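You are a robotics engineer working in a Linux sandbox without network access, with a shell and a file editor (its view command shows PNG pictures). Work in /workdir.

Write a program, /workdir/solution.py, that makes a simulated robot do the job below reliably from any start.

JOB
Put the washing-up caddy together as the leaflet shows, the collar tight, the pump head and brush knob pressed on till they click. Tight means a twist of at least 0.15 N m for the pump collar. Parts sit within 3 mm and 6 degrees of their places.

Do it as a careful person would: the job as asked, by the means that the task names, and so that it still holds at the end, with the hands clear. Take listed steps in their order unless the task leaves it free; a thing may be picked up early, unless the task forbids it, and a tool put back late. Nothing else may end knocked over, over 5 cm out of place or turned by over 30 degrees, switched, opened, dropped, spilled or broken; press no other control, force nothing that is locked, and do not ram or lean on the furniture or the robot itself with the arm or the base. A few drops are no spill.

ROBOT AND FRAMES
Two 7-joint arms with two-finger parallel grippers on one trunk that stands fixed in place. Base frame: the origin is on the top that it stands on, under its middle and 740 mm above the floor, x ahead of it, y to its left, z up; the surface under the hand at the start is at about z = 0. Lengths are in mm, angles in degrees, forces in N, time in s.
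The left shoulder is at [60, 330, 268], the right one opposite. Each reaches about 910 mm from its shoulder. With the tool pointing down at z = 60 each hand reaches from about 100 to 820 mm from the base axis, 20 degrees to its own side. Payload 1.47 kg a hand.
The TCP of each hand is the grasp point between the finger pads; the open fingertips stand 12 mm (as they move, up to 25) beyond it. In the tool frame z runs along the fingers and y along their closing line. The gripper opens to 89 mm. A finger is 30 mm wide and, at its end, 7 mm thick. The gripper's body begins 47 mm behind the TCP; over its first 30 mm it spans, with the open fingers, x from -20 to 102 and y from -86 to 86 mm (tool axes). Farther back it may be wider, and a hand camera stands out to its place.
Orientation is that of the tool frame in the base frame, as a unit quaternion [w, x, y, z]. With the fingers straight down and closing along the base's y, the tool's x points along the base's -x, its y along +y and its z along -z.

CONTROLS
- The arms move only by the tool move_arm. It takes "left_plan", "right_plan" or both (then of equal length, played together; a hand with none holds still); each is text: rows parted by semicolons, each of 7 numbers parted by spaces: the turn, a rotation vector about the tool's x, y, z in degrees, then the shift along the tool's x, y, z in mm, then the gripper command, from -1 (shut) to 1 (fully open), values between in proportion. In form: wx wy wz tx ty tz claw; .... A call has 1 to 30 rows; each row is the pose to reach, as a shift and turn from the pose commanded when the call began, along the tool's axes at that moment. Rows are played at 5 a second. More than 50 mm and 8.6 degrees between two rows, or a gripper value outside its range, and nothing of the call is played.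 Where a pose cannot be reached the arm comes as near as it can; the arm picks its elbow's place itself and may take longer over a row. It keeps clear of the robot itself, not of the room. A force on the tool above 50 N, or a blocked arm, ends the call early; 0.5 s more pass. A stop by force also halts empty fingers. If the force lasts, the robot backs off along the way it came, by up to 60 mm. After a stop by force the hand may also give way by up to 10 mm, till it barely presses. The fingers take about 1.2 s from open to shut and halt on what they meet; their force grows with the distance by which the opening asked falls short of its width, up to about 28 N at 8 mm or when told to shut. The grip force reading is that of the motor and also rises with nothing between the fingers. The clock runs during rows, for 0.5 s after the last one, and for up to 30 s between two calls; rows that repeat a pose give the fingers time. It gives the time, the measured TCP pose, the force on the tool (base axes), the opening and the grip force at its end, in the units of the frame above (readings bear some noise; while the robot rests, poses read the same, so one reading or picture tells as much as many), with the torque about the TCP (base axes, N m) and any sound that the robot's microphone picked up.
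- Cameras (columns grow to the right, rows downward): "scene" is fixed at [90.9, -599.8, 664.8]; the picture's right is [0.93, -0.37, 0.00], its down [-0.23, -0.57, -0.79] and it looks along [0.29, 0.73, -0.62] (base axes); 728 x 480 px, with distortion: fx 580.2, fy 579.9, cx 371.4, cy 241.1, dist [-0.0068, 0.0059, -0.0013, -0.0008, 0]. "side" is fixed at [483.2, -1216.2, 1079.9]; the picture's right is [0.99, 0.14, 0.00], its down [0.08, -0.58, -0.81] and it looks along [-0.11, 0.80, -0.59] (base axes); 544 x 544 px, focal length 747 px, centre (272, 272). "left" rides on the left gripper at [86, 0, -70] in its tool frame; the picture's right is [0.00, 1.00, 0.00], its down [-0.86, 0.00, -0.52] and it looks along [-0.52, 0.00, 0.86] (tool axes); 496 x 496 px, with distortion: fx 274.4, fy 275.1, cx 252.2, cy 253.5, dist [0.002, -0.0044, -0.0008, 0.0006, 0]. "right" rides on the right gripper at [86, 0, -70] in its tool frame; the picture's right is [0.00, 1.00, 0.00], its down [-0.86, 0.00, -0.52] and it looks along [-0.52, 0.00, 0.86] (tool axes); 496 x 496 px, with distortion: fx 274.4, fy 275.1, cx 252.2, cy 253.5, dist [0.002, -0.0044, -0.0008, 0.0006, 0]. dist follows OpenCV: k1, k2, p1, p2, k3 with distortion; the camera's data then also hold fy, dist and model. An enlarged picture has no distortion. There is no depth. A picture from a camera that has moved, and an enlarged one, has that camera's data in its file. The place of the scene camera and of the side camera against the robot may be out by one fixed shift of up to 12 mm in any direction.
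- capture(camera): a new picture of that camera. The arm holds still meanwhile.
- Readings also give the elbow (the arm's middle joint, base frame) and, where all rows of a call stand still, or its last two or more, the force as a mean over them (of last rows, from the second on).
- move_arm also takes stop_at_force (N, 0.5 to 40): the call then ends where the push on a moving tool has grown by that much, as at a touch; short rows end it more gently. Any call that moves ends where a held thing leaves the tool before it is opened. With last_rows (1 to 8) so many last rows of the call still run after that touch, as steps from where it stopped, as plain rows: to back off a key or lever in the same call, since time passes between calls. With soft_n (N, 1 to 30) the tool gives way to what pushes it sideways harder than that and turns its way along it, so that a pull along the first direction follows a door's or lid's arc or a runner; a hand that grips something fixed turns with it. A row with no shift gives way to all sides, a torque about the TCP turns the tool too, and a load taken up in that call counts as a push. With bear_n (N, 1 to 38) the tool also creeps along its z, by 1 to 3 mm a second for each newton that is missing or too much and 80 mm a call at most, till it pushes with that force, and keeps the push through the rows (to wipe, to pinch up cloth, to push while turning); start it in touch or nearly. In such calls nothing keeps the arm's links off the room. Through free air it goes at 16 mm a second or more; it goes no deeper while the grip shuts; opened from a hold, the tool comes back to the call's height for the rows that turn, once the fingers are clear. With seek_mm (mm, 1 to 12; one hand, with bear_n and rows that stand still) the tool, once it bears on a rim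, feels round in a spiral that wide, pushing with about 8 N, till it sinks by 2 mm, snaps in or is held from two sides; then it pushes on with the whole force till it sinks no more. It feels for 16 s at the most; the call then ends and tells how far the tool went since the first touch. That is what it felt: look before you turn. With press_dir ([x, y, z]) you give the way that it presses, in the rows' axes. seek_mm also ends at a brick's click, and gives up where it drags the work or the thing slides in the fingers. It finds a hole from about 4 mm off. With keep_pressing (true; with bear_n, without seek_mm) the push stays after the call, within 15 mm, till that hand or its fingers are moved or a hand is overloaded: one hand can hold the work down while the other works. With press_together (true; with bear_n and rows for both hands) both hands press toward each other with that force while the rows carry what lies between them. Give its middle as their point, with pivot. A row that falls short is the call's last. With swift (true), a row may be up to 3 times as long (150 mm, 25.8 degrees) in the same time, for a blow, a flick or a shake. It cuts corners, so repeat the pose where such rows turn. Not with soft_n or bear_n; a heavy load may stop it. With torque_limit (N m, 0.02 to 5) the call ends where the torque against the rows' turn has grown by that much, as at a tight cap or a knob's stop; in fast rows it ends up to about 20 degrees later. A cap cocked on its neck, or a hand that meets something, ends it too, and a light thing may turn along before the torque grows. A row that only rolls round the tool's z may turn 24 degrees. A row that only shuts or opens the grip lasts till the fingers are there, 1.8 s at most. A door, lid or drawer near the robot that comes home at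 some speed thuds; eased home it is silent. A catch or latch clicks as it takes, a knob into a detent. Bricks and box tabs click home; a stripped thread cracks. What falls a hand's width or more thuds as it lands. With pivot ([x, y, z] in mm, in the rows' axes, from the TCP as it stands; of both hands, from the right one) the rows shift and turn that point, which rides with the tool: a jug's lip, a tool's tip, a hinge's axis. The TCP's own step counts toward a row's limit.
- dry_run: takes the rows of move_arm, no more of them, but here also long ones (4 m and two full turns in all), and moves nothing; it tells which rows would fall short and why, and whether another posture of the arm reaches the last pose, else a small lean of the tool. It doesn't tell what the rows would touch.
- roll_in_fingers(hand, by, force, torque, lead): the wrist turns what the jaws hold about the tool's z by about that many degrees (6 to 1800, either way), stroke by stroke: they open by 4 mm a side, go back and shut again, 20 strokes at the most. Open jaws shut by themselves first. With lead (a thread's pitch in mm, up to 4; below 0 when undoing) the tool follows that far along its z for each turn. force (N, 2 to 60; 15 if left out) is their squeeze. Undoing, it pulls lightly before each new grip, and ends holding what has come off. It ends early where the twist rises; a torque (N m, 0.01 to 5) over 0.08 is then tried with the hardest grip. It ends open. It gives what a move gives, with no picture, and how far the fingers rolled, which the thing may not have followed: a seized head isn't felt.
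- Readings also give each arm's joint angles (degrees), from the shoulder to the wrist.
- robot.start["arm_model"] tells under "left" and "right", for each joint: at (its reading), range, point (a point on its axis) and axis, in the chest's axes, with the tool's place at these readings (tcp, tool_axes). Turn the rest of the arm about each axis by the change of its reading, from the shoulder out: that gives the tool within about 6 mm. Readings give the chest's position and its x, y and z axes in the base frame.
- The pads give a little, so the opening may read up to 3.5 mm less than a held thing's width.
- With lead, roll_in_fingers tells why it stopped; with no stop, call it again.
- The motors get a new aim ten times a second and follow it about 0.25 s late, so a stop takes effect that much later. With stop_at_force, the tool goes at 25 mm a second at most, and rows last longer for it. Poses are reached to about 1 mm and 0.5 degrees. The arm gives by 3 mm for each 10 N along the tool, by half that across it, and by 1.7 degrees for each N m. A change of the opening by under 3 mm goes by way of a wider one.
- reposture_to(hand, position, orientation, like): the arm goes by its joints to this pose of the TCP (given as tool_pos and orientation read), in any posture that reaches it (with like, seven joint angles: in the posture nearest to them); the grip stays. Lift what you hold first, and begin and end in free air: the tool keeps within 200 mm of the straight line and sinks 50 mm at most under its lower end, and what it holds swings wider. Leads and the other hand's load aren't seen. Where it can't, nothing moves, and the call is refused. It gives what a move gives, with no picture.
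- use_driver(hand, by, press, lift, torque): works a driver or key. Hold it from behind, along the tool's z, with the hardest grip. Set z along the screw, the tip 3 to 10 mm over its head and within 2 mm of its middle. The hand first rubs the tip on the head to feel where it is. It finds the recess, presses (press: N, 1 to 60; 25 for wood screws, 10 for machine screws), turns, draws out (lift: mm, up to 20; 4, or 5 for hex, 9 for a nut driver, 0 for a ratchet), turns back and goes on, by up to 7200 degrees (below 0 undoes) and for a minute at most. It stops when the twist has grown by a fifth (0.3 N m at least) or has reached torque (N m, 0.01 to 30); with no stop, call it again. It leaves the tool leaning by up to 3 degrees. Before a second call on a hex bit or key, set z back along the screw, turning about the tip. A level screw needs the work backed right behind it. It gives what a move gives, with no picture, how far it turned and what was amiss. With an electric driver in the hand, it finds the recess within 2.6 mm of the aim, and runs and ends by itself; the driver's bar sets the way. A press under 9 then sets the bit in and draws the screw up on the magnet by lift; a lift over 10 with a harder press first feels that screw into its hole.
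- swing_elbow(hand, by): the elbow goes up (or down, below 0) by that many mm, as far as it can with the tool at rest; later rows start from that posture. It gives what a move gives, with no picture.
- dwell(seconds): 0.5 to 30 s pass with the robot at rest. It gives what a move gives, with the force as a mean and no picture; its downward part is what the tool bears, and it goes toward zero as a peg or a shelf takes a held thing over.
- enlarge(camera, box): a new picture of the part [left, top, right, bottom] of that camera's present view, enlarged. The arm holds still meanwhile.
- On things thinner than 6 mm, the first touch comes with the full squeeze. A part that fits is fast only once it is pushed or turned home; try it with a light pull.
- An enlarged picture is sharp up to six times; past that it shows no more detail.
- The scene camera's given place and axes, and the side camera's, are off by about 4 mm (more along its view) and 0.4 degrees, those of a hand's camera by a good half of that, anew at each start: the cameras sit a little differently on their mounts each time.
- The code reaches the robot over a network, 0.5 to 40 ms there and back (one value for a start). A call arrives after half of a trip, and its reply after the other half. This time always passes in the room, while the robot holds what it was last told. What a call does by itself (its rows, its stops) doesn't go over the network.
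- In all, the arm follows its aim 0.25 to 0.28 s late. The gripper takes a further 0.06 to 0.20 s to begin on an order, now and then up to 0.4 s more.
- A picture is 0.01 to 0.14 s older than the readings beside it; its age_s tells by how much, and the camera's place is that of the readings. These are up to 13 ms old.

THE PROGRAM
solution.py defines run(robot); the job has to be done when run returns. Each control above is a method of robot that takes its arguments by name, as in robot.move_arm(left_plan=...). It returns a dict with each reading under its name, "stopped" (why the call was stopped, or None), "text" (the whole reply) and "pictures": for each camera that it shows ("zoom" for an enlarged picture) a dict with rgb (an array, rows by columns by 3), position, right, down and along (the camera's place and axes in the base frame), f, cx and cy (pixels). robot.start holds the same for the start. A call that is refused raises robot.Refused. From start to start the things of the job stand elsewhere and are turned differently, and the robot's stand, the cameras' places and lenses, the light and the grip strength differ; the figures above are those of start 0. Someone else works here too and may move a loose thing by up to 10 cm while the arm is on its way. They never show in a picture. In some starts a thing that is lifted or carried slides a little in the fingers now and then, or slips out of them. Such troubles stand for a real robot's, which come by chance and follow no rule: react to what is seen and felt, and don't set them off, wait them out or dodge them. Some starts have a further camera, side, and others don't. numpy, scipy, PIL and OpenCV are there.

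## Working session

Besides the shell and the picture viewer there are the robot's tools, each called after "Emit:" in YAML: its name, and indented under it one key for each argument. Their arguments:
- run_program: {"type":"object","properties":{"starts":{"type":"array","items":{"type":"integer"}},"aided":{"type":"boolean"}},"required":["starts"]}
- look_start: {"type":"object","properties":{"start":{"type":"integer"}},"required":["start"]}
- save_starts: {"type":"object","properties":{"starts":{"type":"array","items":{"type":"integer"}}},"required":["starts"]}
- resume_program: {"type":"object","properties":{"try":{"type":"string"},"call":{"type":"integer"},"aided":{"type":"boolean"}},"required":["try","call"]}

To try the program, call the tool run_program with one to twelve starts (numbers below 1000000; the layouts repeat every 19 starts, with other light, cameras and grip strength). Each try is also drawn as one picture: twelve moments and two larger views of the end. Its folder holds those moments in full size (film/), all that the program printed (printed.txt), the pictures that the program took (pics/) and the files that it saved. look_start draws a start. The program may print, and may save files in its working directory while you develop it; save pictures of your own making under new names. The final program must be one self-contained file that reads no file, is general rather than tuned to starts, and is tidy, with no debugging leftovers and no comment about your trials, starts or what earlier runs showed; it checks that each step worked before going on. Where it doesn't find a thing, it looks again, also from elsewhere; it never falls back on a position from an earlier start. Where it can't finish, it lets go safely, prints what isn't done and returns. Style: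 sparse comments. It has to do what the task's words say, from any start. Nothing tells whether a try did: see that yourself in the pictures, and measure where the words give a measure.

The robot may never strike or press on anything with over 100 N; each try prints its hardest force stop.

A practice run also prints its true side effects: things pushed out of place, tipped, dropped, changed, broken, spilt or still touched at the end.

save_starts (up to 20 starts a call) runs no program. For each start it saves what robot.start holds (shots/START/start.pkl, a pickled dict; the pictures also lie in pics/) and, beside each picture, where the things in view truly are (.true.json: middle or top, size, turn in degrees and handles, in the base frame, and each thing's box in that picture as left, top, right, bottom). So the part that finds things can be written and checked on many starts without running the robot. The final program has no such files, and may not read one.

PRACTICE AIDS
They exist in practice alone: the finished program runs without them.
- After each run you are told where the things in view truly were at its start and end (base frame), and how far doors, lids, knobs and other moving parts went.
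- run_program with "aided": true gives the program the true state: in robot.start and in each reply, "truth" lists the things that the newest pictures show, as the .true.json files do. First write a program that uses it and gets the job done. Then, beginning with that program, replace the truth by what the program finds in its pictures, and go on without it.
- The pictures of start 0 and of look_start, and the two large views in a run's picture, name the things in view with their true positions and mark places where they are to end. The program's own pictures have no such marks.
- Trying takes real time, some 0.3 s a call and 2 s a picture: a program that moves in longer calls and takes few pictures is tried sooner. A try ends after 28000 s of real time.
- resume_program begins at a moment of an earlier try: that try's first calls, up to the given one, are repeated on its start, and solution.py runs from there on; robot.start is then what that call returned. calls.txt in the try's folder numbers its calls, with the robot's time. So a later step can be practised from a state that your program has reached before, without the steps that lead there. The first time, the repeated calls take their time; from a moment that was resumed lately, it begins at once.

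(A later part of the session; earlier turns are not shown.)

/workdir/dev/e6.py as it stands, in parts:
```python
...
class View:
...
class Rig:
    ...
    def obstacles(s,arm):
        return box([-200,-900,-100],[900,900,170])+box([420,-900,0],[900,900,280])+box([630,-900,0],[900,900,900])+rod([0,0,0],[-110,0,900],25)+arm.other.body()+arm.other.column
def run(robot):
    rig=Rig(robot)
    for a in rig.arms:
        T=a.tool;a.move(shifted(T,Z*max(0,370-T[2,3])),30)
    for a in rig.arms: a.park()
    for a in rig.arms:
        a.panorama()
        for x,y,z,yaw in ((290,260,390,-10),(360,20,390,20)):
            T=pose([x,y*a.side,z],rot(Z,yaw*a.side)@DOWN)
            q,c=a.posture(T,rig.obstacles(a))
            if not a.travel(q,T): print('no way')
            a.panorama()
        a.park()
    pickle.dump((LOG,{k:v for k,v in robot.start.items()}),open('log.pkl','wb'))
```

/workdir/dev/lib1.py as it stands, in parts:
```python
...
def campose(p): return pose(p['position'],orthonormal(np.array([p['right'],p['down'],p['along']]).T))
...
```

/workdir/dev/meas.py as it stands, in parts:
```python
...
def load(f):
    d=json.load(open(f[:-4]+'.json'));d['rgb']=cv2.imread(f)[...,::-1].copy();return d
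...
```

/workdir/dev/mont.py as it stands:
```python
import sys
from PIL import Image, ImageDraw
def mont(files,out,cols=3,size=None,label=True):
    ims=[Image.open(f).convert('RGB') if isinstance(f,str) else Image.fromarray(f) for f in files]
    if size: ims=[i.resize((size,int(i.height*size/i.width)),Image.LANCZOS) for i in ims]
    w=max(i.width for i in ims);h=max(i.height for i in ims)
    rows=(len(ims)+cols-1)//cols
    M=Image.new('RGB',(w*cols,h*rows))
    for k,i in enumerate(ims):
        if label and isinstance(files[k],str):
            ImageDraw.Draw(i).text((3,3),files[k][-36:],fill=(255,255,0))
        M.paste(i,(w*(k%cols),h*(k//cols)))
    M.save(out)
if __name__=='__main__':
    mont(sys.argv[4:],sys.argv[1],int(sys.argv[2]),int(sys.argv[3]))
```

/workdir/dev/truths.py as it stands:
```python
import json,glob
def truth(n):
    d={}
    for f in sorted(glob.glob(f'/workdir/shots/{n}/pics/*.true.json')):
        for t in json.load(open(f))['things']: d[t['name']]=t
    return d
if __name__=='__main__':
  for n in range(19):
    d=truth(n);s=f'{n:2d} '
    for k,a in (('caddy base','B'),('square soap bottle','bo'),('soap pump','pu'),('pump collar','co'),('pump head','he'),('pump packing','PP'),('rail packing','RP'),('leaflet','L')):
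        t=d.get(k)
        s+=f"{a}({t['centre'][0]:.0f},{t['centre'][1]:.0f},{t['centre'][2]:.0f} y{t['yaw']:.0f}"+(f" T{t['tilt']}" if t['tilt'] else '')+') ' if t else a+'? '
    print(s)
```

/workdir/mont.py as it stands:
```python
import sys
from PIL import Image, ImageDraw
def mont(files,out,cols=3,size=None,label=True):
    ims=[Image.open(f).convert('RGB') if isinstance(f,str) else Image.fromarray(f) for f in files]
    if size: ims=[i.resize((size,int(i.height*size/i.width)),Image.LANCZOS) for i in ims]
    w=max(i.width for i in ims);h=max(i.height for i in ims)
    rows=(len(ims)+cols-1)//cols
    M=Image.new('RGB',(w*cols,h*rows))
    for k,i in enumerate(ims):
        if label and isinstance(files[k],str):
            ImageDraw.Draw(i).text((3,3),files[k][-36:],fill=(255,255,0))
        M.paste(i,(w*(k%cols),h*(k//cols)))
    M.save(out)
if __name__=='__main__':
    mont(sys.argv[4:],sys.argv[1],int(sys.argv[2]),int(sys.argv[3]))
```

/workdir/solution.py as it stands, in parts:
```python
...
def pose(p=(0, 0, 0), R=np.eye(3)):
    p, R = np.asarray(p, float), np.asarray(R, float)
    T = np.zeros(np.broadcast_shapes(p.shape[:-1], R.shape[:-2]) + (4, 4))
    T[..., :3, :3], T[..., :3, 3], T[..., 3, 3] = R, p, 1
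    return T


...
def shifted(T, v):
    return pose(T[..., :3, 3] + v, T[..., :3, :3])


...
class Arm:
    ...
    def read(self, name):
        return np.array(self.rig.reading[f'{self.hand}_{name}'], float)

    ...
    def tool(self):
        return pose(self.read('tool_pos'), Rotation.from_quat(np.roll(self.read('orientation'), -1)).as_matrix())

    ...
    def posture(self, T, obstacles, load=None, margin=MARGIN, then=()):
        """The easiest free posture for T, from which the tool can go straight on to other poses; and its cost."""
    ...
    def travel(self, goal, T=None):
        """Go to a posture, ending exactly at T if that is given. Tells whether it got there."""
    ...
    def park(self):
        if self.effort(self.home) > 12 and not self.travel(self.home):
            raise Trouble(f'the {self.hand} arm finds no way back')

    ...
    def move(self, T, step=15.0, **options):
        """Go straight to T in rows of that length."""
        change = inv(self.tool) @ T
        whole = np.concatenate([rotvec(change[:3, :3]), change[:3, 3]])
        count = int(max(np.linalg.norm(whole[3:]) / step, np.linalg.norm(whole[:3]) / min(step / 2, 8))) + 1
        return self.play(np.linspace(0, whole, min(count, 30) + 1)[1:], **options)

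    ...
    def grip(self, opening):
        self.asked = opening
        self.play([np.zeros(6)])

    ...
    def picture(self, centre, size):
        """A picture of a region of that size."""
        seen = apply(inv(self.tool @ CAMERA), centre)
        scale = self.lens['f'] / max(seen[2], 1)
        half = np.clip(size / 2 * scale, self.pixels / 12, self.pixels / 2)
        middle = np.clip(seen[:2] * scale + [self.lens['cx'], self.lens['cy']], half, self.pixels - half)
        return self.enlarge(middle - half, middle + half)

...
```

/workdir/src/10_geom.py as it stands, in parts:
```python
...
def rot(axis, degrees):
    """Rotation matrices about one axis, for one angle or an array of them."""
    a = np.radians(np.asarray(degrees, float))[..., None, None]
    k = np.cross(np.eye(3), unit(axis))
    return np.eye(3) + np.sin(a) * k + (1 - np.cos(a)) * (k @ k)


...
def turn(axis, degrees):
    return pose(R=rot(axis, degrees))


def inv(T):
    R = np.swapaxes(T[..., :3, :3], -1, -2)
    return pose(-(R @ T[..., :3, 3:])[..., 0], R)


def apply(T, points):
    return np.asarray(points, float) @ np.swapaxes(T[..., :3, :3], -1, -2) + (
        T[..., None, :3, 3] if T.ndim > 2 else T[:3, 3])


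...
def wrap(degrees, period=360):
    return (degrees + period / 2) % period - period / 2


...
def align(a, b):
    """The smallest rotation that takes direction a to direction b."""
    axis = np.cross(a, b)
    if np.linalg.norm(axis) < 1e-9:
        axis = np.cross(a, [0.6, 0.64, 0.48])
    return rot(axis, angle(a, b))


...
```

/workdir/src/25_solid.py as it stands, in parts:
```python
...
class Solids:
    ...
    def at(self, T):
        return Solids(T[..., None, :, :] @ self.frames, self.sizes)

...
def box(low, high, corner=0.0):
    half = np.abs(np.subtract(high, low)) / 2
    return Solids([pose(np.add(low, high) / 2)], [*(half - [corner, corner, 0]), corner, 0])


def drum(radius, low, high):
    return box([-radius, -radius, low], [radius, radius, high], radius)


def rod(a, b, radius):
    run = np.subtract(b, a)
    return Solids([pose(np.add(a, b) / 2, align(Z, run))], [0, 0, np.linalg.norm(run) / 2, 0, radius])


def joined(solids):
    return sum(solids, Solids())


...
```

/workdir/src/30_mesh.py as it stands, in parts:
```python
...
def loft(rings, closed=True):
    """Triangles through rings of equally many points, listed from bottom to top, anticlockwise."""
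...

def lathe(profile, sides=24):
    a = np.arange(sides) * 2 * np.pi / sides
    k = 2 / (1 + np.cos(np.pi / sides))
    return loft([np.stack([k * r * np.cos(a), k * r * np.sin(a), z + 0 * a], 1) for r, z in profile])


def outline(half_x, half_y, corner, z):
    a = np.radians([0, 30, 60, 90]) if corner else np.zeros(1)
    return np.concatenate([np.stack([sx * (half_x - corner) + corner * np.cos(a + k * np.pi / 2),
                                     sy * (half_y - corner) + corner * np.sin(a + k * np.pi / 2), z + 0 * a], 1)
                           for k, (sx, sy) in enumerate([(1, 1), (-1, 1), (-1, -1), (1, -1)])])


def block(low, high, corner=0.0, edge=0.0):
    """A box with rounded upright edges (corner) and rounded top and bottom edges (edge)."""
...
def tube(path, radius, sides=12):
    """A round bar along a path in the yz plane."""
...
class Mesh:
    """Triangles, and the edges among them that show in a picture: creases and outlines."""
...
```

View /workdir/start0/pics/000_scene.png

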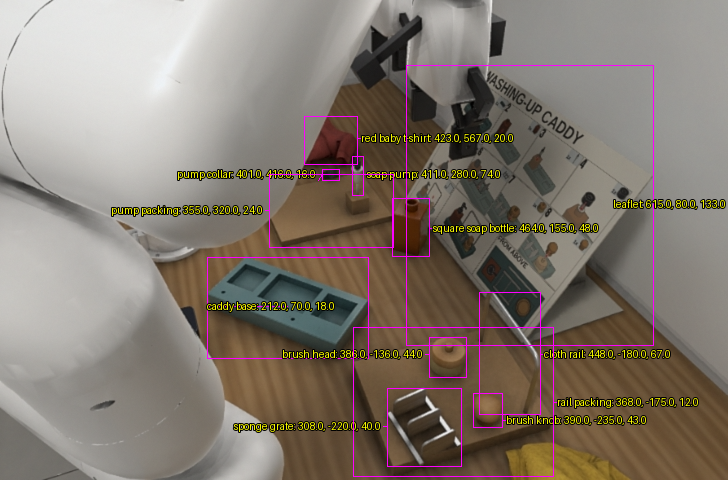

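```bash
cd /workdir && python dev/truths.py && cat dev/meas.py && python - <<'E'
import pickle,sys
sys.path.insert(0,'.')
from mont import mont
LOG,start=pickle.load(open('runs/016_start31/log.pkl','rb'))
print(start.keys(), start['pictures'].keys())
for k,p in start['pictures'].items(): print(k,{a:(b if a!='rgb' else b.shape) for a,b in p.items()})
print({a:(b if a!='rgb' else b.shape) for a,b in LOG[0]['pic'].items()})
mont([l['pic']['rgb'] for l in LOG],'v/s31.png',4)
E
```

```text
 0 B(212,70,18 y131) bo(464,155,48 y136) pu(411,280,74 y-90 T1) co(401,416,16 y165 T38) he(285,442,12 y-94) PP(355,320,24 y-90) RP(368,-175,12 y-94) L(615,80,133 y-90) 
 1 B(217,-26,18 y-170) bo(338,326,62 y-179) pu(360,230,74 y-90) co(253,193,23 y91) he(307,268,26 y172) PP(305,270,24 y-90) RP(301,-214,12 y-86) L(548,72,133 y-94) 
 2 B(330,-13,18 y-87) bo(152,173,48 y6) pu(369,189,74 y-93 T1) co(308,365,9 y-15 T180) he(217,-72,12 y134) PP(316,232,24 y-93) RP(328,-263,12 y-88) L(558,56,133 y-87) 
 3 B(258,7,18 y-9) bo(351,273,62 y72) pu(422,199,74 y-81 T1) co(270,245,23 y174) he(488,12,12 y81) PP(360,230,24 y-81) RP(361,-276,12 y-91) L(615,-20,133 y-90) 
 4 B(255,19,18 y-2) bo(210,269,48 y-95) pu(408,233,74 y-87) co(481,320,9 y131) he(284,350,26 y64) PP(351,270,24 y-87) RP(346,-218,12 y-86) L(592,39,133 y-88) 
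 5 B(301,-26,18 y120) bo(352,273,62 y58) pu(410,180,74 y-90 T1) co(275,348,9 y-135 T180) he(333,137,26 y0) PP(355,220,24 y-90) RP(346,-256,12 y-91) L(591,-8,133 y-87) 
 6 B(361,84,18 y94) bo(149,424,53 y-67 T17) pu(336,289,74 y-98) co(183,204,9 y160) he(388,249,12 y-167) PP(287,336,24 y-98) RP(275,-150,12 y-88) L(557,65,133 y-90) 
 7 B(354,26,18 y-106) bo(518,332,53 y-41 T18) pu(428,233,74 y-86) co(362,276,23 y-165) he(220,334,12 y-177) PP(370,269,24 y-86) RP(308,-214,12 y-86) L(593,-79,133 y-90) 
 8 B(209,-93,18 y-3) bo(212,185,48 y-4) pu(431,131,74 y-91 T1) co(507,276,9 y41) he(451,-15,12 y-178) PP(376,172,24 y-91) RP(315,-315,12 y-97) L(603,-136,133 y-90) 
 9 B(275,-31,18 y-131) bo(195,248,48 y170) pu(394,177,74 y-90 T1) co(442,-18,9 y158) he(385,323,12 y176) PP(338,217,24 y-90) RP(362,-260,12 y-92) L(595,-128,133 y-89) 
10 B(232,126,18 y177) bo(532,473,26 y29 T90) pu(402,325,74 y-85) co(338,308,23 y-177) he(390,440,26 y82) PP(344,360,24 y-85) RP(324,-121,12 y-86) L(584,155,133 y-91) 
11 B(236,-64,18 y-17) bo(306,269,62 y37) pu(385,196,74 y-80) co(438,-4,9 y-179) he(363,113,9 y-7 T90) PP(324,226,24 y-80) RP(355,-262,12 y-86) L(610,-61,133 y-93) 
12 B(216,-76,18 y-45) bo(135,243,26 y-60 T90) pu(351,133,74 y-92) co(230,97,23 y-107) he(278,305,12 y97 T180) PP(297,174,24 y-92) RP(291,-316,12 y-88) L(540,-129,133 y-93) 
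13 B(393,39,18 y-117) bo(230,95,48 y-92) pu(407,240,74 y-94 T1) co(351,297,23 y126) he(311,379,12 y-99) PP(354,283,24 y-94) RP(352,-216,12 y-97) L(608,23,133 y-90) 
14 B(337,73,18 y-87) bo(455,81,48 y167) pu(425,278,74 y-86 T1) co(235,13,9 y103) he(220,243,12 y-112) PP(367,314,24 y-86) RP(338,-173,12 y-92) L(609,46,133 y-90) 
15 B(234,3,18 y18) bo(307,293,62 y162) pu(360,230,74 y-90 T1) co(157,195,9 y81) he(301,198,26 y-79) PP(305,270,24 y-90) RP(294,-203,12 y-98) L(545,40,133 y-86) 
16 B(347,91,18 y14) bo(156,408,26 y-11 T90) pu(410,330,74 y-90) co(335,247,9 y-74) he(336,402,26 y-90) PP(355,370,24 y-90) RP(319,-109,12 y-96) L(596,97,133 y-88) 
17 B(240,-28,18 y4) bo(443,156,48 y145) pu(388,242,74 y-93) co(438,233,23 y-177) he(225,131,12 y138) PP(336,285,24 y-93) RP(364,-232,12 y-90) L(615,30,133 y-90) 
18 B(212,24,18 y169) bo(150,270,48 y-128) pu(361,230,74 y-90 T1) co(383,-1,9 y-157) he(265,207,26 y-13) PP(305,270,24 y-90) RP(282,-233,12 y-91) L(535,51,133 y-89) 
import sys,json,glob
for f in ('src/10_geom.py','src/20_kin.py','src/25_solid.py','src/30_mesh.py','dev/lib1.py'): exec(open('/workdir/'+f).read())
def load(f):
    d=json.load(open(f[:-4]+'.json'));d['rgb']=cv2.imread(f)[...,::-1].copy();return d
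def ortho(p,O,u,v,ext,res=0.25,grid=10):
    a=np.arange(ext[0],ext[1],res);b=np.arange(ext[3],ext[2],-res)
    P=np.asarray(O)+a[None,:,None]*np.asarray(u)+b[:,None,None]*np.asarray(v)
    c=apply(inv(campose(p)),P.reshape(-1,3)).reshape(P.shape)
    im=cv2.remap(p['rgb'],(c[...,0]/c[...,2]*p['f']+p['cx']).astype('f4'),(c[...,1]/c[...,2]*p['f']+p['cy']).astype('f4'),cv2.INTER_CUBIC)
    o=im.copy()
    for x in range(int(np.ceil(ext[0]/grid))*grid,int(ext[1]),grid):
        k=int(round((x-ext[0])/res));cv2.line(o,(k,0),(k,9999),(255,0,255),1);cv2.putText(im,str(x),(k+1,10),0,0.35,(255,255,0));cv2.putText(o,str(x),(k+1,10),0,0.35,(255,255,0))
    for y in range(int(np.ceil(ext[2]/grid))*grid,int(ext[3]),grid):
        k=int(round((ext[3]-y)/res));cv2.line(o,(0,k),(9999,k),(255,0,255),1);cv2.putText(im,str(y),(1,k-1),0,0.35,(255,255,0));cv2.putText(o,str(y),(1,k-1),0,0.35,(255,255,0))
    return cv2.addWeighted(im,0.7,o,0.3,0)
from mont import mont

def hulls(im,p,S,col=(255,0,255),sc=1):
    n=unit(np.random.randn(400,3));C=campose(p) if isinstance(p,dict) else p.T
    f,c0=(p['f'],np.array([p['cx'],p['cy']])) if isinstance(p,dict) else (p.f,p.c)
    for T,z in zip(S.frames,S.sizes):
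        n2=np.vstack([n,n*[1,1,.01],n*[1,.01,1],n*[.01,1,1]]);n2=unit(n2)
        P=np.sign(n2)*z[:3]+z[3]*unit(n2*[1,1,0])+z[4]*n2
        c=apply(inv(C)@T,P)
        if c[:,2].min()<5: continue
        u=((c[:,:2]/c[:,2:]*f+c0+.5)*sc-.5)
        cv2.polylines(im,[cv2.convexHull((u*16).astype(np.int32))],True,col,1,cv2.LINE_AA,4)
    return im
dict_keys(['stopped', 'text', 'time_s', 'left_tool_pos', 'left_orientation', 'left_force', 'left_torque', 'left_width', 'left_finger_force', 'left_joint angles', 'left_elbow', 'right_tool_pos', 'right_orientation', 'right_force', 'right_torque', 'right_width', 'right_finger_force', 'right_joint angles', 'right_elbow', 'chest position', 'chest axes', 'truth', 'pictures', 'arm_model']) dict_keys(['scene', 'right', 'left', 'side'])
scene {'position': array([ 365.9, -753.4,  587.6]), 'right': array([0.9855, 0.1699, 0.    ]), 'down': array([ 0.0982, -0.5697, -0.8159]), 'along': array([-0.1386,  0.8041, -0.5781]), 'f': 535.1, 'cx': 371.4, 'cy': 241.1, 'fy': 534.8, 'dist': array([-0.0068,  0.0059, -0.0013, -0.0008,  0.    ]), 'model': 'radial', 'age_s': 0.025, 'rgb': (480, 728, 3)}
right {'position': array([ 304. , -365. ,  381.6]), 'right': array([-1.0e-04,  1.0e+00, -1.1e-03]), 'down': array([8.566e-01, 7.000e-04, 5.159e-01]), 'along': array([ 0.5159, -0.0009, -0.8566]), 'f': 274.4, 'cx': 252.2, 'cy': 253.5, 'fy': 275.1, 'dist': array([ 0.002 , -0.0044, -0.0008,  0.0006,  0.    ]), 'model': 'radial', 'age_s': 0.039, 'rgb': (496, 496, 3)}
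left {'position': array([377.2,  -4.2, 398.2]), 'right': array([-2.e-04,  1.e+00, -9.e-04]), 'down': array([8.567e-01, 6.000e-04, 5.158e-01]), 'along': array([ 5.158e-01, -7.000e-04, -8.567e-01]), 'f': 274.4, 'cx': 252.2, 'cy': 253.5, 'fy': 275.1, 'dist': array([ 0.002 , -0.0044, -0.0008,  0.0006,  0.    ]), 'model': 'radial', 'age_s': 0.041, 'rgb': (496, 496, 3)}
side {'position': array([  44.1,  -23.2, 1009.9]), 'right': array([-0.0681, -0.9977,  0.    ]), 'down': array([-0.9804,  0.0669, -0.1854]), 'along': array([ 0.185 , -0.0126, -0.9827]), 'f': 609.8, 'cx': 272.0, 'cy': 272.0, 'age_s': 0.034, 'rgb': (544, 544, 3)}
{'position': array([277.4, 573.8, 450.8]), 'right': array([ 0.8656,  0.5008, -0.002 ]), 'down': array([ 0.4304, -0.7418,  0.5144]), 'along': array([ 0.2562, -0.4461, -0.8576]), 'f': 452.7, 'cx': 420.4, 'cy': 421.3, 'age_s': 0.039, 'rgb': (496, 496, 3)}
```

View /workdir/v/s31.png

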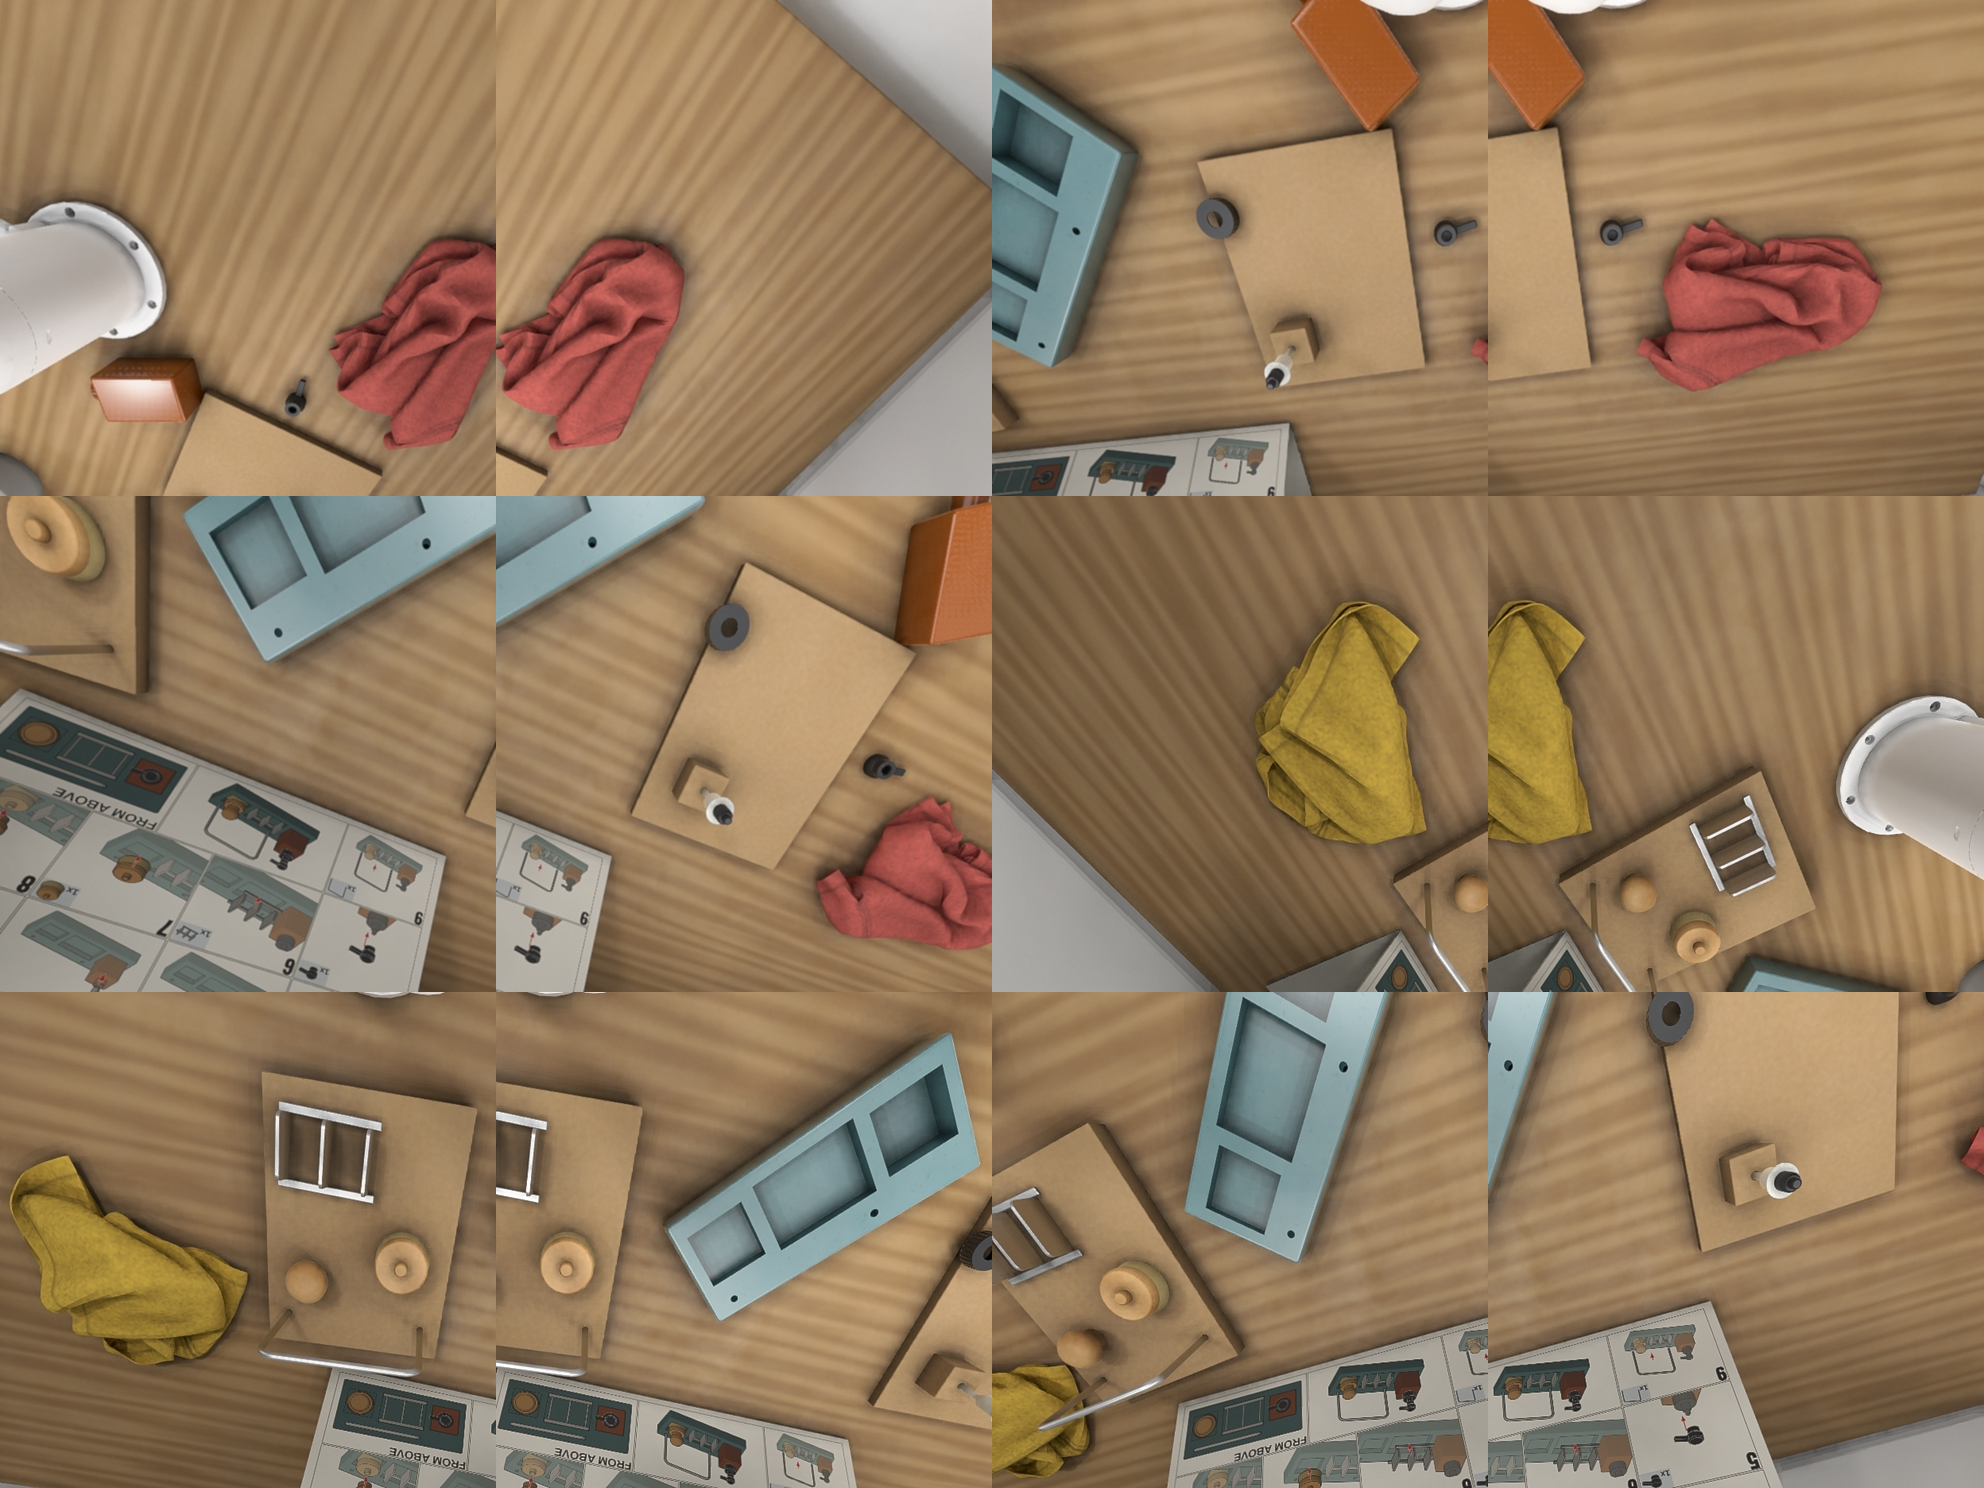

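```bash
cd /workdir && python - <<'E'
import pickle,sys,cv2,numpy as np
sys.path.insert(0,'.')
from mont import mont
ims=[]
for s in (19,21,24,25,26,29,30,35,37):
    LOG,start=pickle.load(open(f'runs/016_start{s}/log.pkl','rb'))
    ims+=[cv2.resize(LOG[i]['pic']['rgb'],(330,330),interpolation=cv2.INTER_AREA) for i in (2,8)]
mont(ims,'v/sall.png',6)
E
cat mont.py dev/lib2.py; grep -n "def campose" -A4 dev/lib1.py
```

```text
import sys
from PIL import Image, ImageDraw
def mont(files,out,cols=3,size=None,label=True):
    ims=[Image.open(f).convert('RGB') if isinstance(f,str) else Image.fromarray(f) for f in files]
    if size: ims=[i.resize((size,int(i.height*size/i.width)),Image.LANCZOS) for i in ims]
    w=max(i.width for i in ims);h=max(i.height for i in ims)
    rows=(len(ims)+cols-1)//cols
    M=Image.new('RGB',(w*cols,h*rows))
    for k,i in enumerate(ims):
        if label and isinstance(files[k],str):
            ImageDraw.Draw(i).text((3,3),files[k][-36:],fill=(255,255,0))
        M.paste(i,(w*(k%cols),h*(k//cols)))
    M.save(out)
if __name__=='__main__':
    mont(sys.argv[4:],sys.argv[1],int(sys.argv[2]),int(sys.argv[3]))
class Bot2(Bot):
    def __init__(s,robot):
        Bot.__init__(s,robot); s.aim={h:s.T(h) for h in HANDS}
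    def go(s,h,T):
        ok=Bot.go(s,h,T)
        if ok: s.aim[h]=T
        return ok
    def rep(s,h,T,r,tag=''):
        if (tag and tag!='grip') or r['stopped']: print(h[0],tag,'err',s.T(h)[:3,3]-T[:3,3],rotvec(s.T(h)[:3,:3]@T[:3,:3].T),'z %.1f'%s.T(h)[2,3],r[h+'_force'],r[h+'_width'],[l[:200] for l in r['text'].split('\n') if not l.startswith(('left_','right_','chest','time_s','head pan','right joints','left joints'))])
    def move(s,h,T,g=None,step=45,astep=8,hold=0,tag='',**kw):
        T0=s.aim[h]
        D=inv(T0)@T;w=rotvec(D[:3,:3]);d=D[:3,3]
        n=max(1,int(np.ceil(max(np.linalg.norm(w)/astep,np.linalg.norm(d)/step))))
        rows=[np.r_[w*k/n,d*k/n,np.clip(s.g[h],-1,1)] for k in list(range(1,n+1))+[n]*hold]
        r=s.take(s.r.move_arm(**{h+'_plan':';'.join(' '.join('%.4f'%x for x in r) for r in rows)},**kw))
        s.rep(h,T,r,tag)
        s.aim[h]=T
        if r['stopped']: s.aim[h]=min((between(T0,T,x) for x in np.linspace(0,1,300)),key=lambda A:sum(gap(A,s.T(h))))
        if 'soft_n' in kw or 'bear_n' in kw: s.aim[h]=pose(s.T(h)[:3,3],T[:3,:3])
        return r
def D(p,yaw): return pose(p,rot(Z,yaw)@DOWN)
8:def campose(p): return pose(p['position'],orthonormal(np.array([p['right'],p['down'],p['along']]).T))
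9-class Bot:
10-    def __init__(s,robot):
11-        s.r=robot;s.last=d=robot.start;s.g={h:min(1,robot.start[h+'_width']/44.5-1) for h in HANDS}
12-        s.truth={}; s.take(robot.start); s.log=[]
```

View /workdir/v/sall.png

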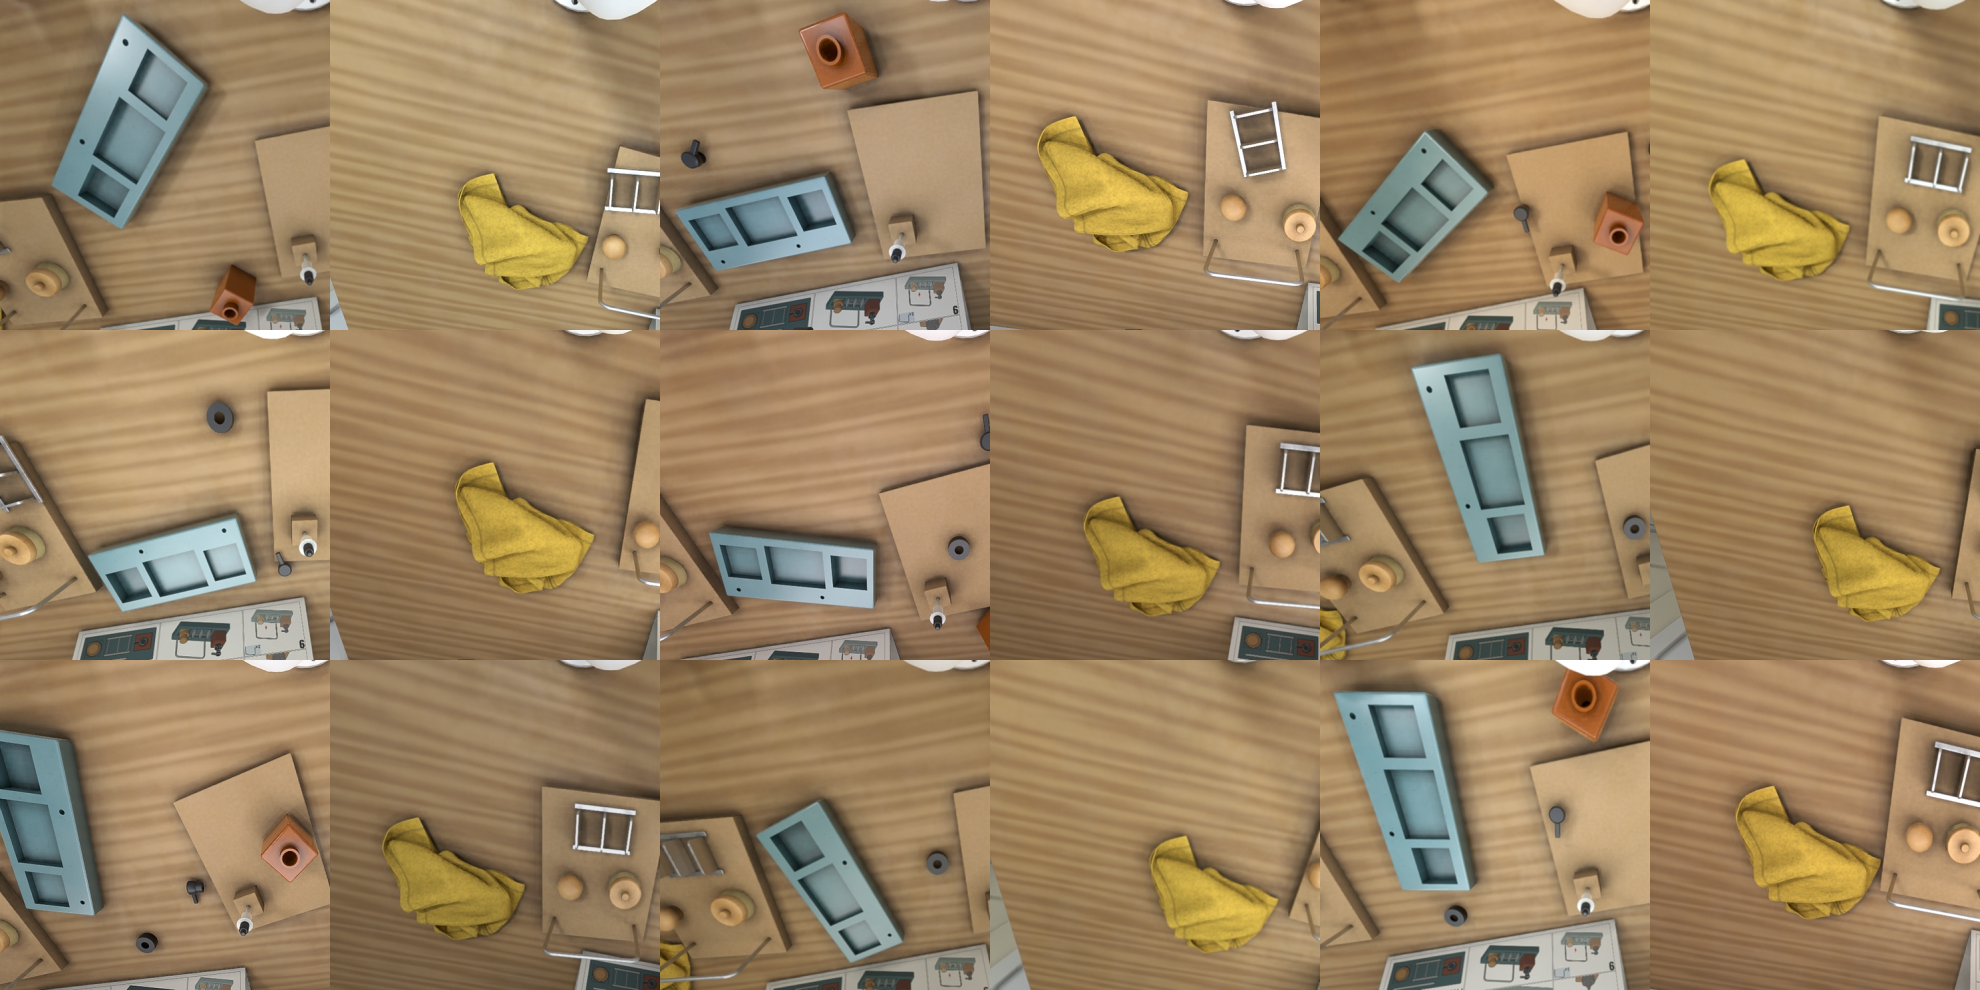

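```bash
cd /workdir && python - <<'E'
s=open('dev/e6.py').read()
s=s[:s.index('def run')]+'''
def run(robot):
    rig=Rig(robot)
    L,R=rig.arms
    for a in rig.arms:
        T=a.tool;a.move(shifted(T,Z*max(0,370-T[2,3])),30)
    for a in rig.arms: a.park()
    c=np.array([300,0,300.])
    TL=pose(c+Y*25,np.array([Z,np.cross(-Y,Z),-Y]).T)
    L.grip(32);R.grip(50)
    q,cost=L.posture(TL,rig.obstacles(L));print(q,cost,L.travel(q,TL))
    for x in (X,-X):
        TR=pose(c-Y*25,np.array([x,np.cross(Y,x),Y]).T)
        T0=shifted(TR,-Y*60)
        q,cost=R.posture(T0,rig.obstacles(R));print(q,cost)
        if q is not None: break
    print(R.travel(q,T0))
    for d in (30,10,2,-5,-15):
        r=R.move(shifted(TR,-Y*d),5,stop_at_force=6);print(d,R.tool[:3,3],r['stopped'],r['right_force'],[l[:200] for l in r['text'].split('\\n') if not l.startswith(('left','right','chest','time_s','head pan'))])
    R.picture(c,120)
    R.move(shifted(TR,-Y*2),5)
    R.grip(32);print(R.width,rig.reading['stopped'])
    R.grip(0);print(R.width,rig.reading['stopped']);L.grip(0);print(L.width,rig.reading['stopped'])
    R.move(T0)
'''
open('dev/e7.py','w').write(s)
E
cat src/10* src/20* src/25* src/60* dev/e7.py > solution.py
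```

```text
(no output)
```

Emit:
run_program:
  starts: [2]
  aided: true

```text
start 2: the program ran to its end; ended at 41 s after 26 calls; force stops 0; side effects: none; picture: runs/017_start2/film.png
truly, at the start (base frame, mm): caddy base middle [330.0, -13.0, 18.0], turned -87.0 degrees; square soap bottle middle [152.0, 173.0, 48.0], turned 6.0 degrees; soap pump middle [369.0, 189.0, 74.0], turned -93.0 degrees; sponge grate middle [257.0, -281.0, 40.0], turned 21.0 degrees; brush head middle [354.0, -205.0, 44.0], turned 54.0 degrees; cloth rail middle [408.0, -260.0, 67.0], turned 2.0 degrees; pump collar middle [308.0, 365.0, 9.0], turned -15.0 degrees; pump head middle [217.0, -72.0, 12.0], turned 134.0 degrees; brush knob middle [345.0, -302.0, 43.0], turned -88.0 degrees; leaflet middle [558.0, 56.0, 133.0], turned -87.0 degrees; rail packing middle [328.0, -263.0, 12.0], turned -88.0 degrees; pump packing middle [316.0, 232.0, 24.0], turned -93.0 degrees; yellow baby t-shirt middle [373.0, -480.0, 23.0], its own corners (two of the hem, then the upper outer ends) [[429.0, -528.0, 35.0], [277.0, -530.0, 2.0], [359.0, -384.0, 1.0], [448.0, -511.0, 27.0]], the middle of its top edge [439.0, -525.0, 2.0], 25% lying open
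truly, at the end (base frame, mm): caddy base middle [330.0, -13.0, 18.0], turned -87.0 degrees; square soap bottle middle [152.0, 173.0, 48.0], turned 6.0 degrees; soap pump middle [369.0, 189.0, 74.0], turned -93.0 degrees; sponge grate middle [257.0, -281.0, 40.0], turned 21.0 degrees; brush head middle [354.0, -205.0, 44.0], turned 54.0 degrees; cloth rail middle [408.0, -260.0, 67.0], turned 2.0 degrees; pump collar middle [308.0, 365.0, 9.0], turned -15.0 degrees; pump head middle [217.0, -72.0, 12.0], turned 134.0 degrees; brush knob middle [345.0, -302.0, 43.0], turned -88.0 degrees; leaflet middle [558.0, 56.0, 133.0], turned -87.0 degrees; rail packing middle [328.0, -263.0, 12.0], turned -88.0 degrees; pump packing middle [316.0, 232.0, 24.0], turned -93.0 degrees
[  22.12  -28.87   -4.6   164.98  101.81   76.02 -138.  ] 75.14426231782704 True
None inf
[-50.28 -45.09  44.43 167.75 101.73 121.32 137.  ] 95.10825654946944
True
30 [299.5 -55.  299.9] None [-0.6, 0.2, -0.1] []
10 [300.3 -34.9 299.8] None [-0.1, 0.4, -0.1] []
2 [299.9 -26.7 299.7] None [-0.4, -1.0, 0.6] []
-5 [299.3 -19.5 299.4] None [0.3, 1.4, -0.1] []
-15 [300.8 -10.9 300.6] None [-0.7, 0.0, -0.2] []
31.9 None
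0.0 None
0.0 None
```

```bash
cd /workdir && cat > src/40_things.py <<'E'


# ---------------------------------------------------------------- things

class Thing:
    """A rigid thing, with z up from its foot.

    period: the turn about z after which it looks the same, 0 if it is round.
    tint: its colour against the table's, as in View.tinted.
    rests: the directions that may point up when it lies still, each with how deep it then sits in its support.
    """

    def __init__(self, name, mesh, solids, period=360, tint=None, rests=((Z, 0),)):
        self.name, self.mesh, self.solids, self.period, self.tint, self.rests = name, mesh, solids, period, tint, rests
        self.pose, self.sure = None, False

    @property
    def middle(self):
        return apply(self.pose, self.mesh.middle)

    def twins(self, step=15):
        return turn(Z, np.arange(0, 360, self.period or step))

    def nearest_twin(self, T, like):
        R = T[:3, :3].T @ like[:3, :3]
        spin = np.degrees(np.arctan2(R[1, 0] - R[0, 1], R[0, 0] + R[1, 1]))
        return T @ turn(Z, spin - wrap(spin, self.period) if self.period else spin)


class Part(Thing):
    """A thing to be fitted.

    seat: where its foot belongs, in the base's frame. parent: what it goes into or onto.
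    entry: how far it goes in. holds: places for the pads, as (width, lowest z, highest z, closing directions).
    """

    def __init__(self, *description, seat, parent, entry, holds, clicks=False):
        super().__init__(*description)
        self.seat, self.parent, self.entry, self.holds, self.clicks = pose(seat), parent, entry, holds, clicks
        self.fitted = False


TEAL, AMBER = (-0.58, -0.52, 0.2, -1.5, 1.0), (0.5, 0.2, 0.3, -1.3, 0.7)
BLACK, BRIGHT = (-0.3, -0.55, 0.22, -3.0, -0.15), (-0.3, -0.52, 0.22, -0.45, 2.0)
CLOTHS = (0.68, -0.42, 0.3, -2.0, 1.0), (-0.06, 0.8, 0.38, -2.0, 1.0)


def slab(half_x, half_y, low, high, at=(0, 0)):
    return [at[0] - half_x, at[1] - half_y, low], [at[0] + half_x, at[1] + half_y, high]


def make_fixtures():
    pockets = [outline(x, y, 0, 35) + [at, -9.3, 0] for at, x, y in ((-80, 26.65, 26.65), (0, 41.9, 30.9), (80, 25.75, 25.75))]
    holes = [apply(turn(Z, np.arange(0, 360, 30)), [[3.2, 0, 35]])[:, 0] + [at, 37.7, 0] for at in (-35, 95)]
    body = slab(117.5, 52, 0, 35)
    base = Thing('base', Mesh(block(*body, 2, 2), marks=pockets + holes), box(*body), 360, TEAL)

    easel = np.array([[0, -96, 0], [0, 96, 0], [0, 60, 265]])
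    face = pose([0, -96, 0], align(Z, easel[2] - easel[0]))
    leaflet = Thing('leaflet', Mesh(loft([easel - 210 * X, easel + 210 * X])),
                    box([-210, 0, 0], [210, 60, np.linalg.norm(easel[2] - easel[0])]).at(face)
                    + box([-210, -20, 0], [210, 96, 130]) + box([-210, 60, 0], [210, 96, 265]))

    card, stand, thick = slab(85, 110, 0, 14), slab(19, 19, 14, 48, (40, 55.5)), slab(85, 110, 0, 24)
    return (base, leaflet, Thing('pump packing', Mesh(block(*card), block(*stand)), box(*card) + box(*stand)),
            Thing('rail packing', Mesh(block(*thick)), box(*thick), 180))


def make_parts(base):
    """The parts in the leaflet's order."""
    around = range(0, 360, 15)
    body = slab(25.7, 25.7, 0, 82)
    bottle = Part('bottle', Mesh(block(*body, 2.8, 2.8), lathe([(11.8, 82), (11.8, 96), (9.1, 96), (8.3, 94.5), (8.3, 82.5)])),
                  box(*body, 2.8) + drum(12, 82, 96), 90, AMBER, [(Z, 0), (X, 0)],
                  seat=(-80, -9.3, 11), parent=base, entry=24, holds=[(51.4, 46, 78, [0]), (51.4, 8, 46, [0])])

    pump = Part('pump', Mesh(lathe([(2.6, 0), (2.6, 54.7), (7.4, 62.4), (7.4, 86), (11, 86), (11, 88.6), (6.05, 88.6),
                                    (6.05, 104), (3.45, 104), (3.45, 111), (2.3, 112.5)])),
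                drum(2.6, 0, 55) + drum(7.4, 55, 86) + drum(11, 86, 88.6) + drum(6.05, 88.6, 104) + drum(3.45, 104, 112.5),
                0, BRIGHT, [(Z, 30), ((1, 0, 0.1), 0)],
                seat=(-80, -9.3, 21), parent=bottle, entry=86, holds=[(12.1, 89, 104, [0]), (14.8, 63, 85, [0])])

    collar = Part('collar', Mesh(lathe([(6.76, 15), (12.5, 15), (12.5, 1), (13.5, 0), (16.1, 0), (16.1, 17), (6.76, 17),
                                        (6.76, 15)], closed=False)),
                  drum(16.1, 0, 17), 0, BLACK, [(Z, 0), (-Z, 0), (X, 0)],
                  seat=(-80, -9.3, 103), parent=pump, entry=31, holds=[(32.2, 0, 17, [0])])

    spout = [9, -3.1, 14.9], [29.7, 3.1, 19.8]
    head = Part('pump head', Mesh(lathe([(3.7, 8), (3.7, 1), (4.9, 0), (8.45, 0), (8.45, 8.8), (11, 11.9), (11, 20.8),
                                         (8.9, 23)]), block(*spout)),
                drum(8.45, 0, 9.5) + drum(11, 9.5, 23) + box(*spout), 360, BLACK,
                [(Z, 0), (-Z, 0), ((-0.26, 1, 0), 0), ((-0.26, -1, 0), 0)], seat=(-80, -9.3, 124.5), parent=pump, entry=9,
                holds=[(22, 11.9, 20.8, around), (16.9, 0, 8.8, around)], clicks=True)

    fins = [([-32.5, -23.8, x - 1.3], [-1, 23.8, x + 1.3], 5.5) for x in (-34, 0, 34)]
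    runners = [slab(41, 2.7, 0, 4.8, (0, y)) for y in (-27.3, 27.3)]
    grate = Part('grate', Mesh(*[block(*fin) @ rot(Y, 90).T for fin in fins], *[block(*runner) for runner in runners]),
                 joined([box(*fin).at(turn(Y, 90)) for fin in fins] + [box(*runner) for runner in runners]), 180, BRIGHT,
                 [(Z, 0), (-Z, 0), ((0, 1, 0.26), 0), ((1, 0, 0.25), 0)], seat=(0, -9.3, 28), parent=base, entry=7,
                 holds=[(2.6, 8, 32, [90]), (47.6, 8, 27, [0])])

    brush = Part('brush head', Mesh(lathe([(25, 0), (22.6, 18), (23.5, 18), (23.5, 28.7), (22.3, 31), (5.95, 31),
                                           (5.95, 38.4), (4.9, 40)])),
                 drum(25, 0, 6) + drum(24.2, 6, 11) + drum(23.5, 11, 31) + drum(6, 31, 40), 0, None,
                 [(Z, 0), ((1, 0, 0.05), 0), ((0.5, 0, -1), 0), (-Z, 0)], seat=(80, -9.3, 23), parent=base, entry=12,
                 holds=[(47, 18, 29, [0])])

    knob = Part('knob', Mesh(lathe([(13, 0), (13, 8), (11, 12), (18, 17.1), (18, 28.1), (13.9, 34.2), (6, 37)]), crease=60),
                drum(13, 0, 11) + drum(18, 11, 32) + drum(14, 32, 37), 0, None, [(Z, 0), ((1, 0, 0.3), 0), (-Z, 0)],
                seat=(80, -9.3, 54), parent=brush, entry=9, holds=[(36, 17, 28, [0])], clicks=True)

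    bend = [[0, 51.4 + 13.6 * np.cos(a), 109.1 + 13.6 * np.sin(a)] for a in np.radians(np.arange(0, 91, 18))]
    half = np.array([[0, 65, 0]] + bend)
    path = np.vstack([half, half[::-1] * [1, -1, 1]])
    rail = Part('rail', Mesh(tube(path, 3)), rod([0, -60, 122.7], [0, 60, 122.7], 3)
                + rod([0, 65, 3], [0, 65, 120], 3) + rod([0, -65, 3], [0, -65, 120], 3), 180, None, [(Z, 20), (X, 0)],
                seat=(30, 37.7, 15), parent=base, entry=20, holds=[(6, 119.7, 125.7, [90])])
    rail.seat = rail.seat @ turn(Z, 90)
    return [bottle, pump, collar, head, grate, brush, knob, rail]
E
python - <<'E'
s=open('/workdir/src/30_mesh.py').read()
s=s.replace("def lathe(profile, sides=24):","def lathe(profile, closed=True, sides=24):").replace("for r, z in profile])","for r, z in profile], closed)")
open('/workdir/src/30_mesh.py','w').write(s)
E
python - <<'E'
exec(open('/workdir/dev/meas.py').read());exec(open('/workdir/src/40_things.py').read())
exec(open('/workdir/dev/truths.py').read().split("if __name__")[0])
import pickle
np.set_printoptions(precision=2,suppress=True,linewidth=150)
print(truth(2)['leaflet'],truth(2)['pump packing'],truth(2)['cloth rail'],truth(2)['red baby t-shirt'] if 'red baby t-shirt' in truth(2) else '')
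fx=make_fixtures();ims=[]
for n in (2,12,10,7):
    p=load(f'/workdir/shots/{n}/pics/'+[f for f in sorted(__import__('os').listdir(f'/workdir/shots/{n}/pics')) if f.endswith('scene.png')][0])
    t=truth(n)['leaflet'];T=pose([*t['centre'][:2],0],rot(Z,t['yaw']))
    im=p['rgb'].copy();C=campose(p)
    for e in fx[1].mesh.edges:
        c=apply(inv(C)@T,e);u=c[:,:2]/c[:,2:]*p['f']+[p['cx'],p['cy']]
        cv2.line(im,tuple(u[0].round().astype(int)),tuple(u[1].round().astype(int)),(255,0,255),1)
    ims.append(im)
mont(ims,'/workdir/v/a.png',2)
E
```

```text
{'name': 'leaflet', 'centre': [558.0, 56.0, 133.0], 'size': [420.0, 193.0, 265.0], 'yaw': -87.0, 'tilt': 0, 'foot_top_z': [0.0, 265.0], 'box': [418, 143, 544, 463]} {'name': 'pump packing', 'centre': [316.0, 232.0, 24.0], 'size': [170.0, 220.0, 48.0], 'yaw': -93.0, 'tilt': 0, 'foot_top_z': [0.0, 48.0], 'box': [283, 204, 432, 284]} {'name': 'cloth rail', 'centre': [408.0, -260.0, 67.0], 'size': [6.0, 138.0, 126.0], 'yaw': 2.0, 'tilt': 0, 'foot_top_z': [4.0, 130.0], 'box': [333, 369, 368, 534]} 
```

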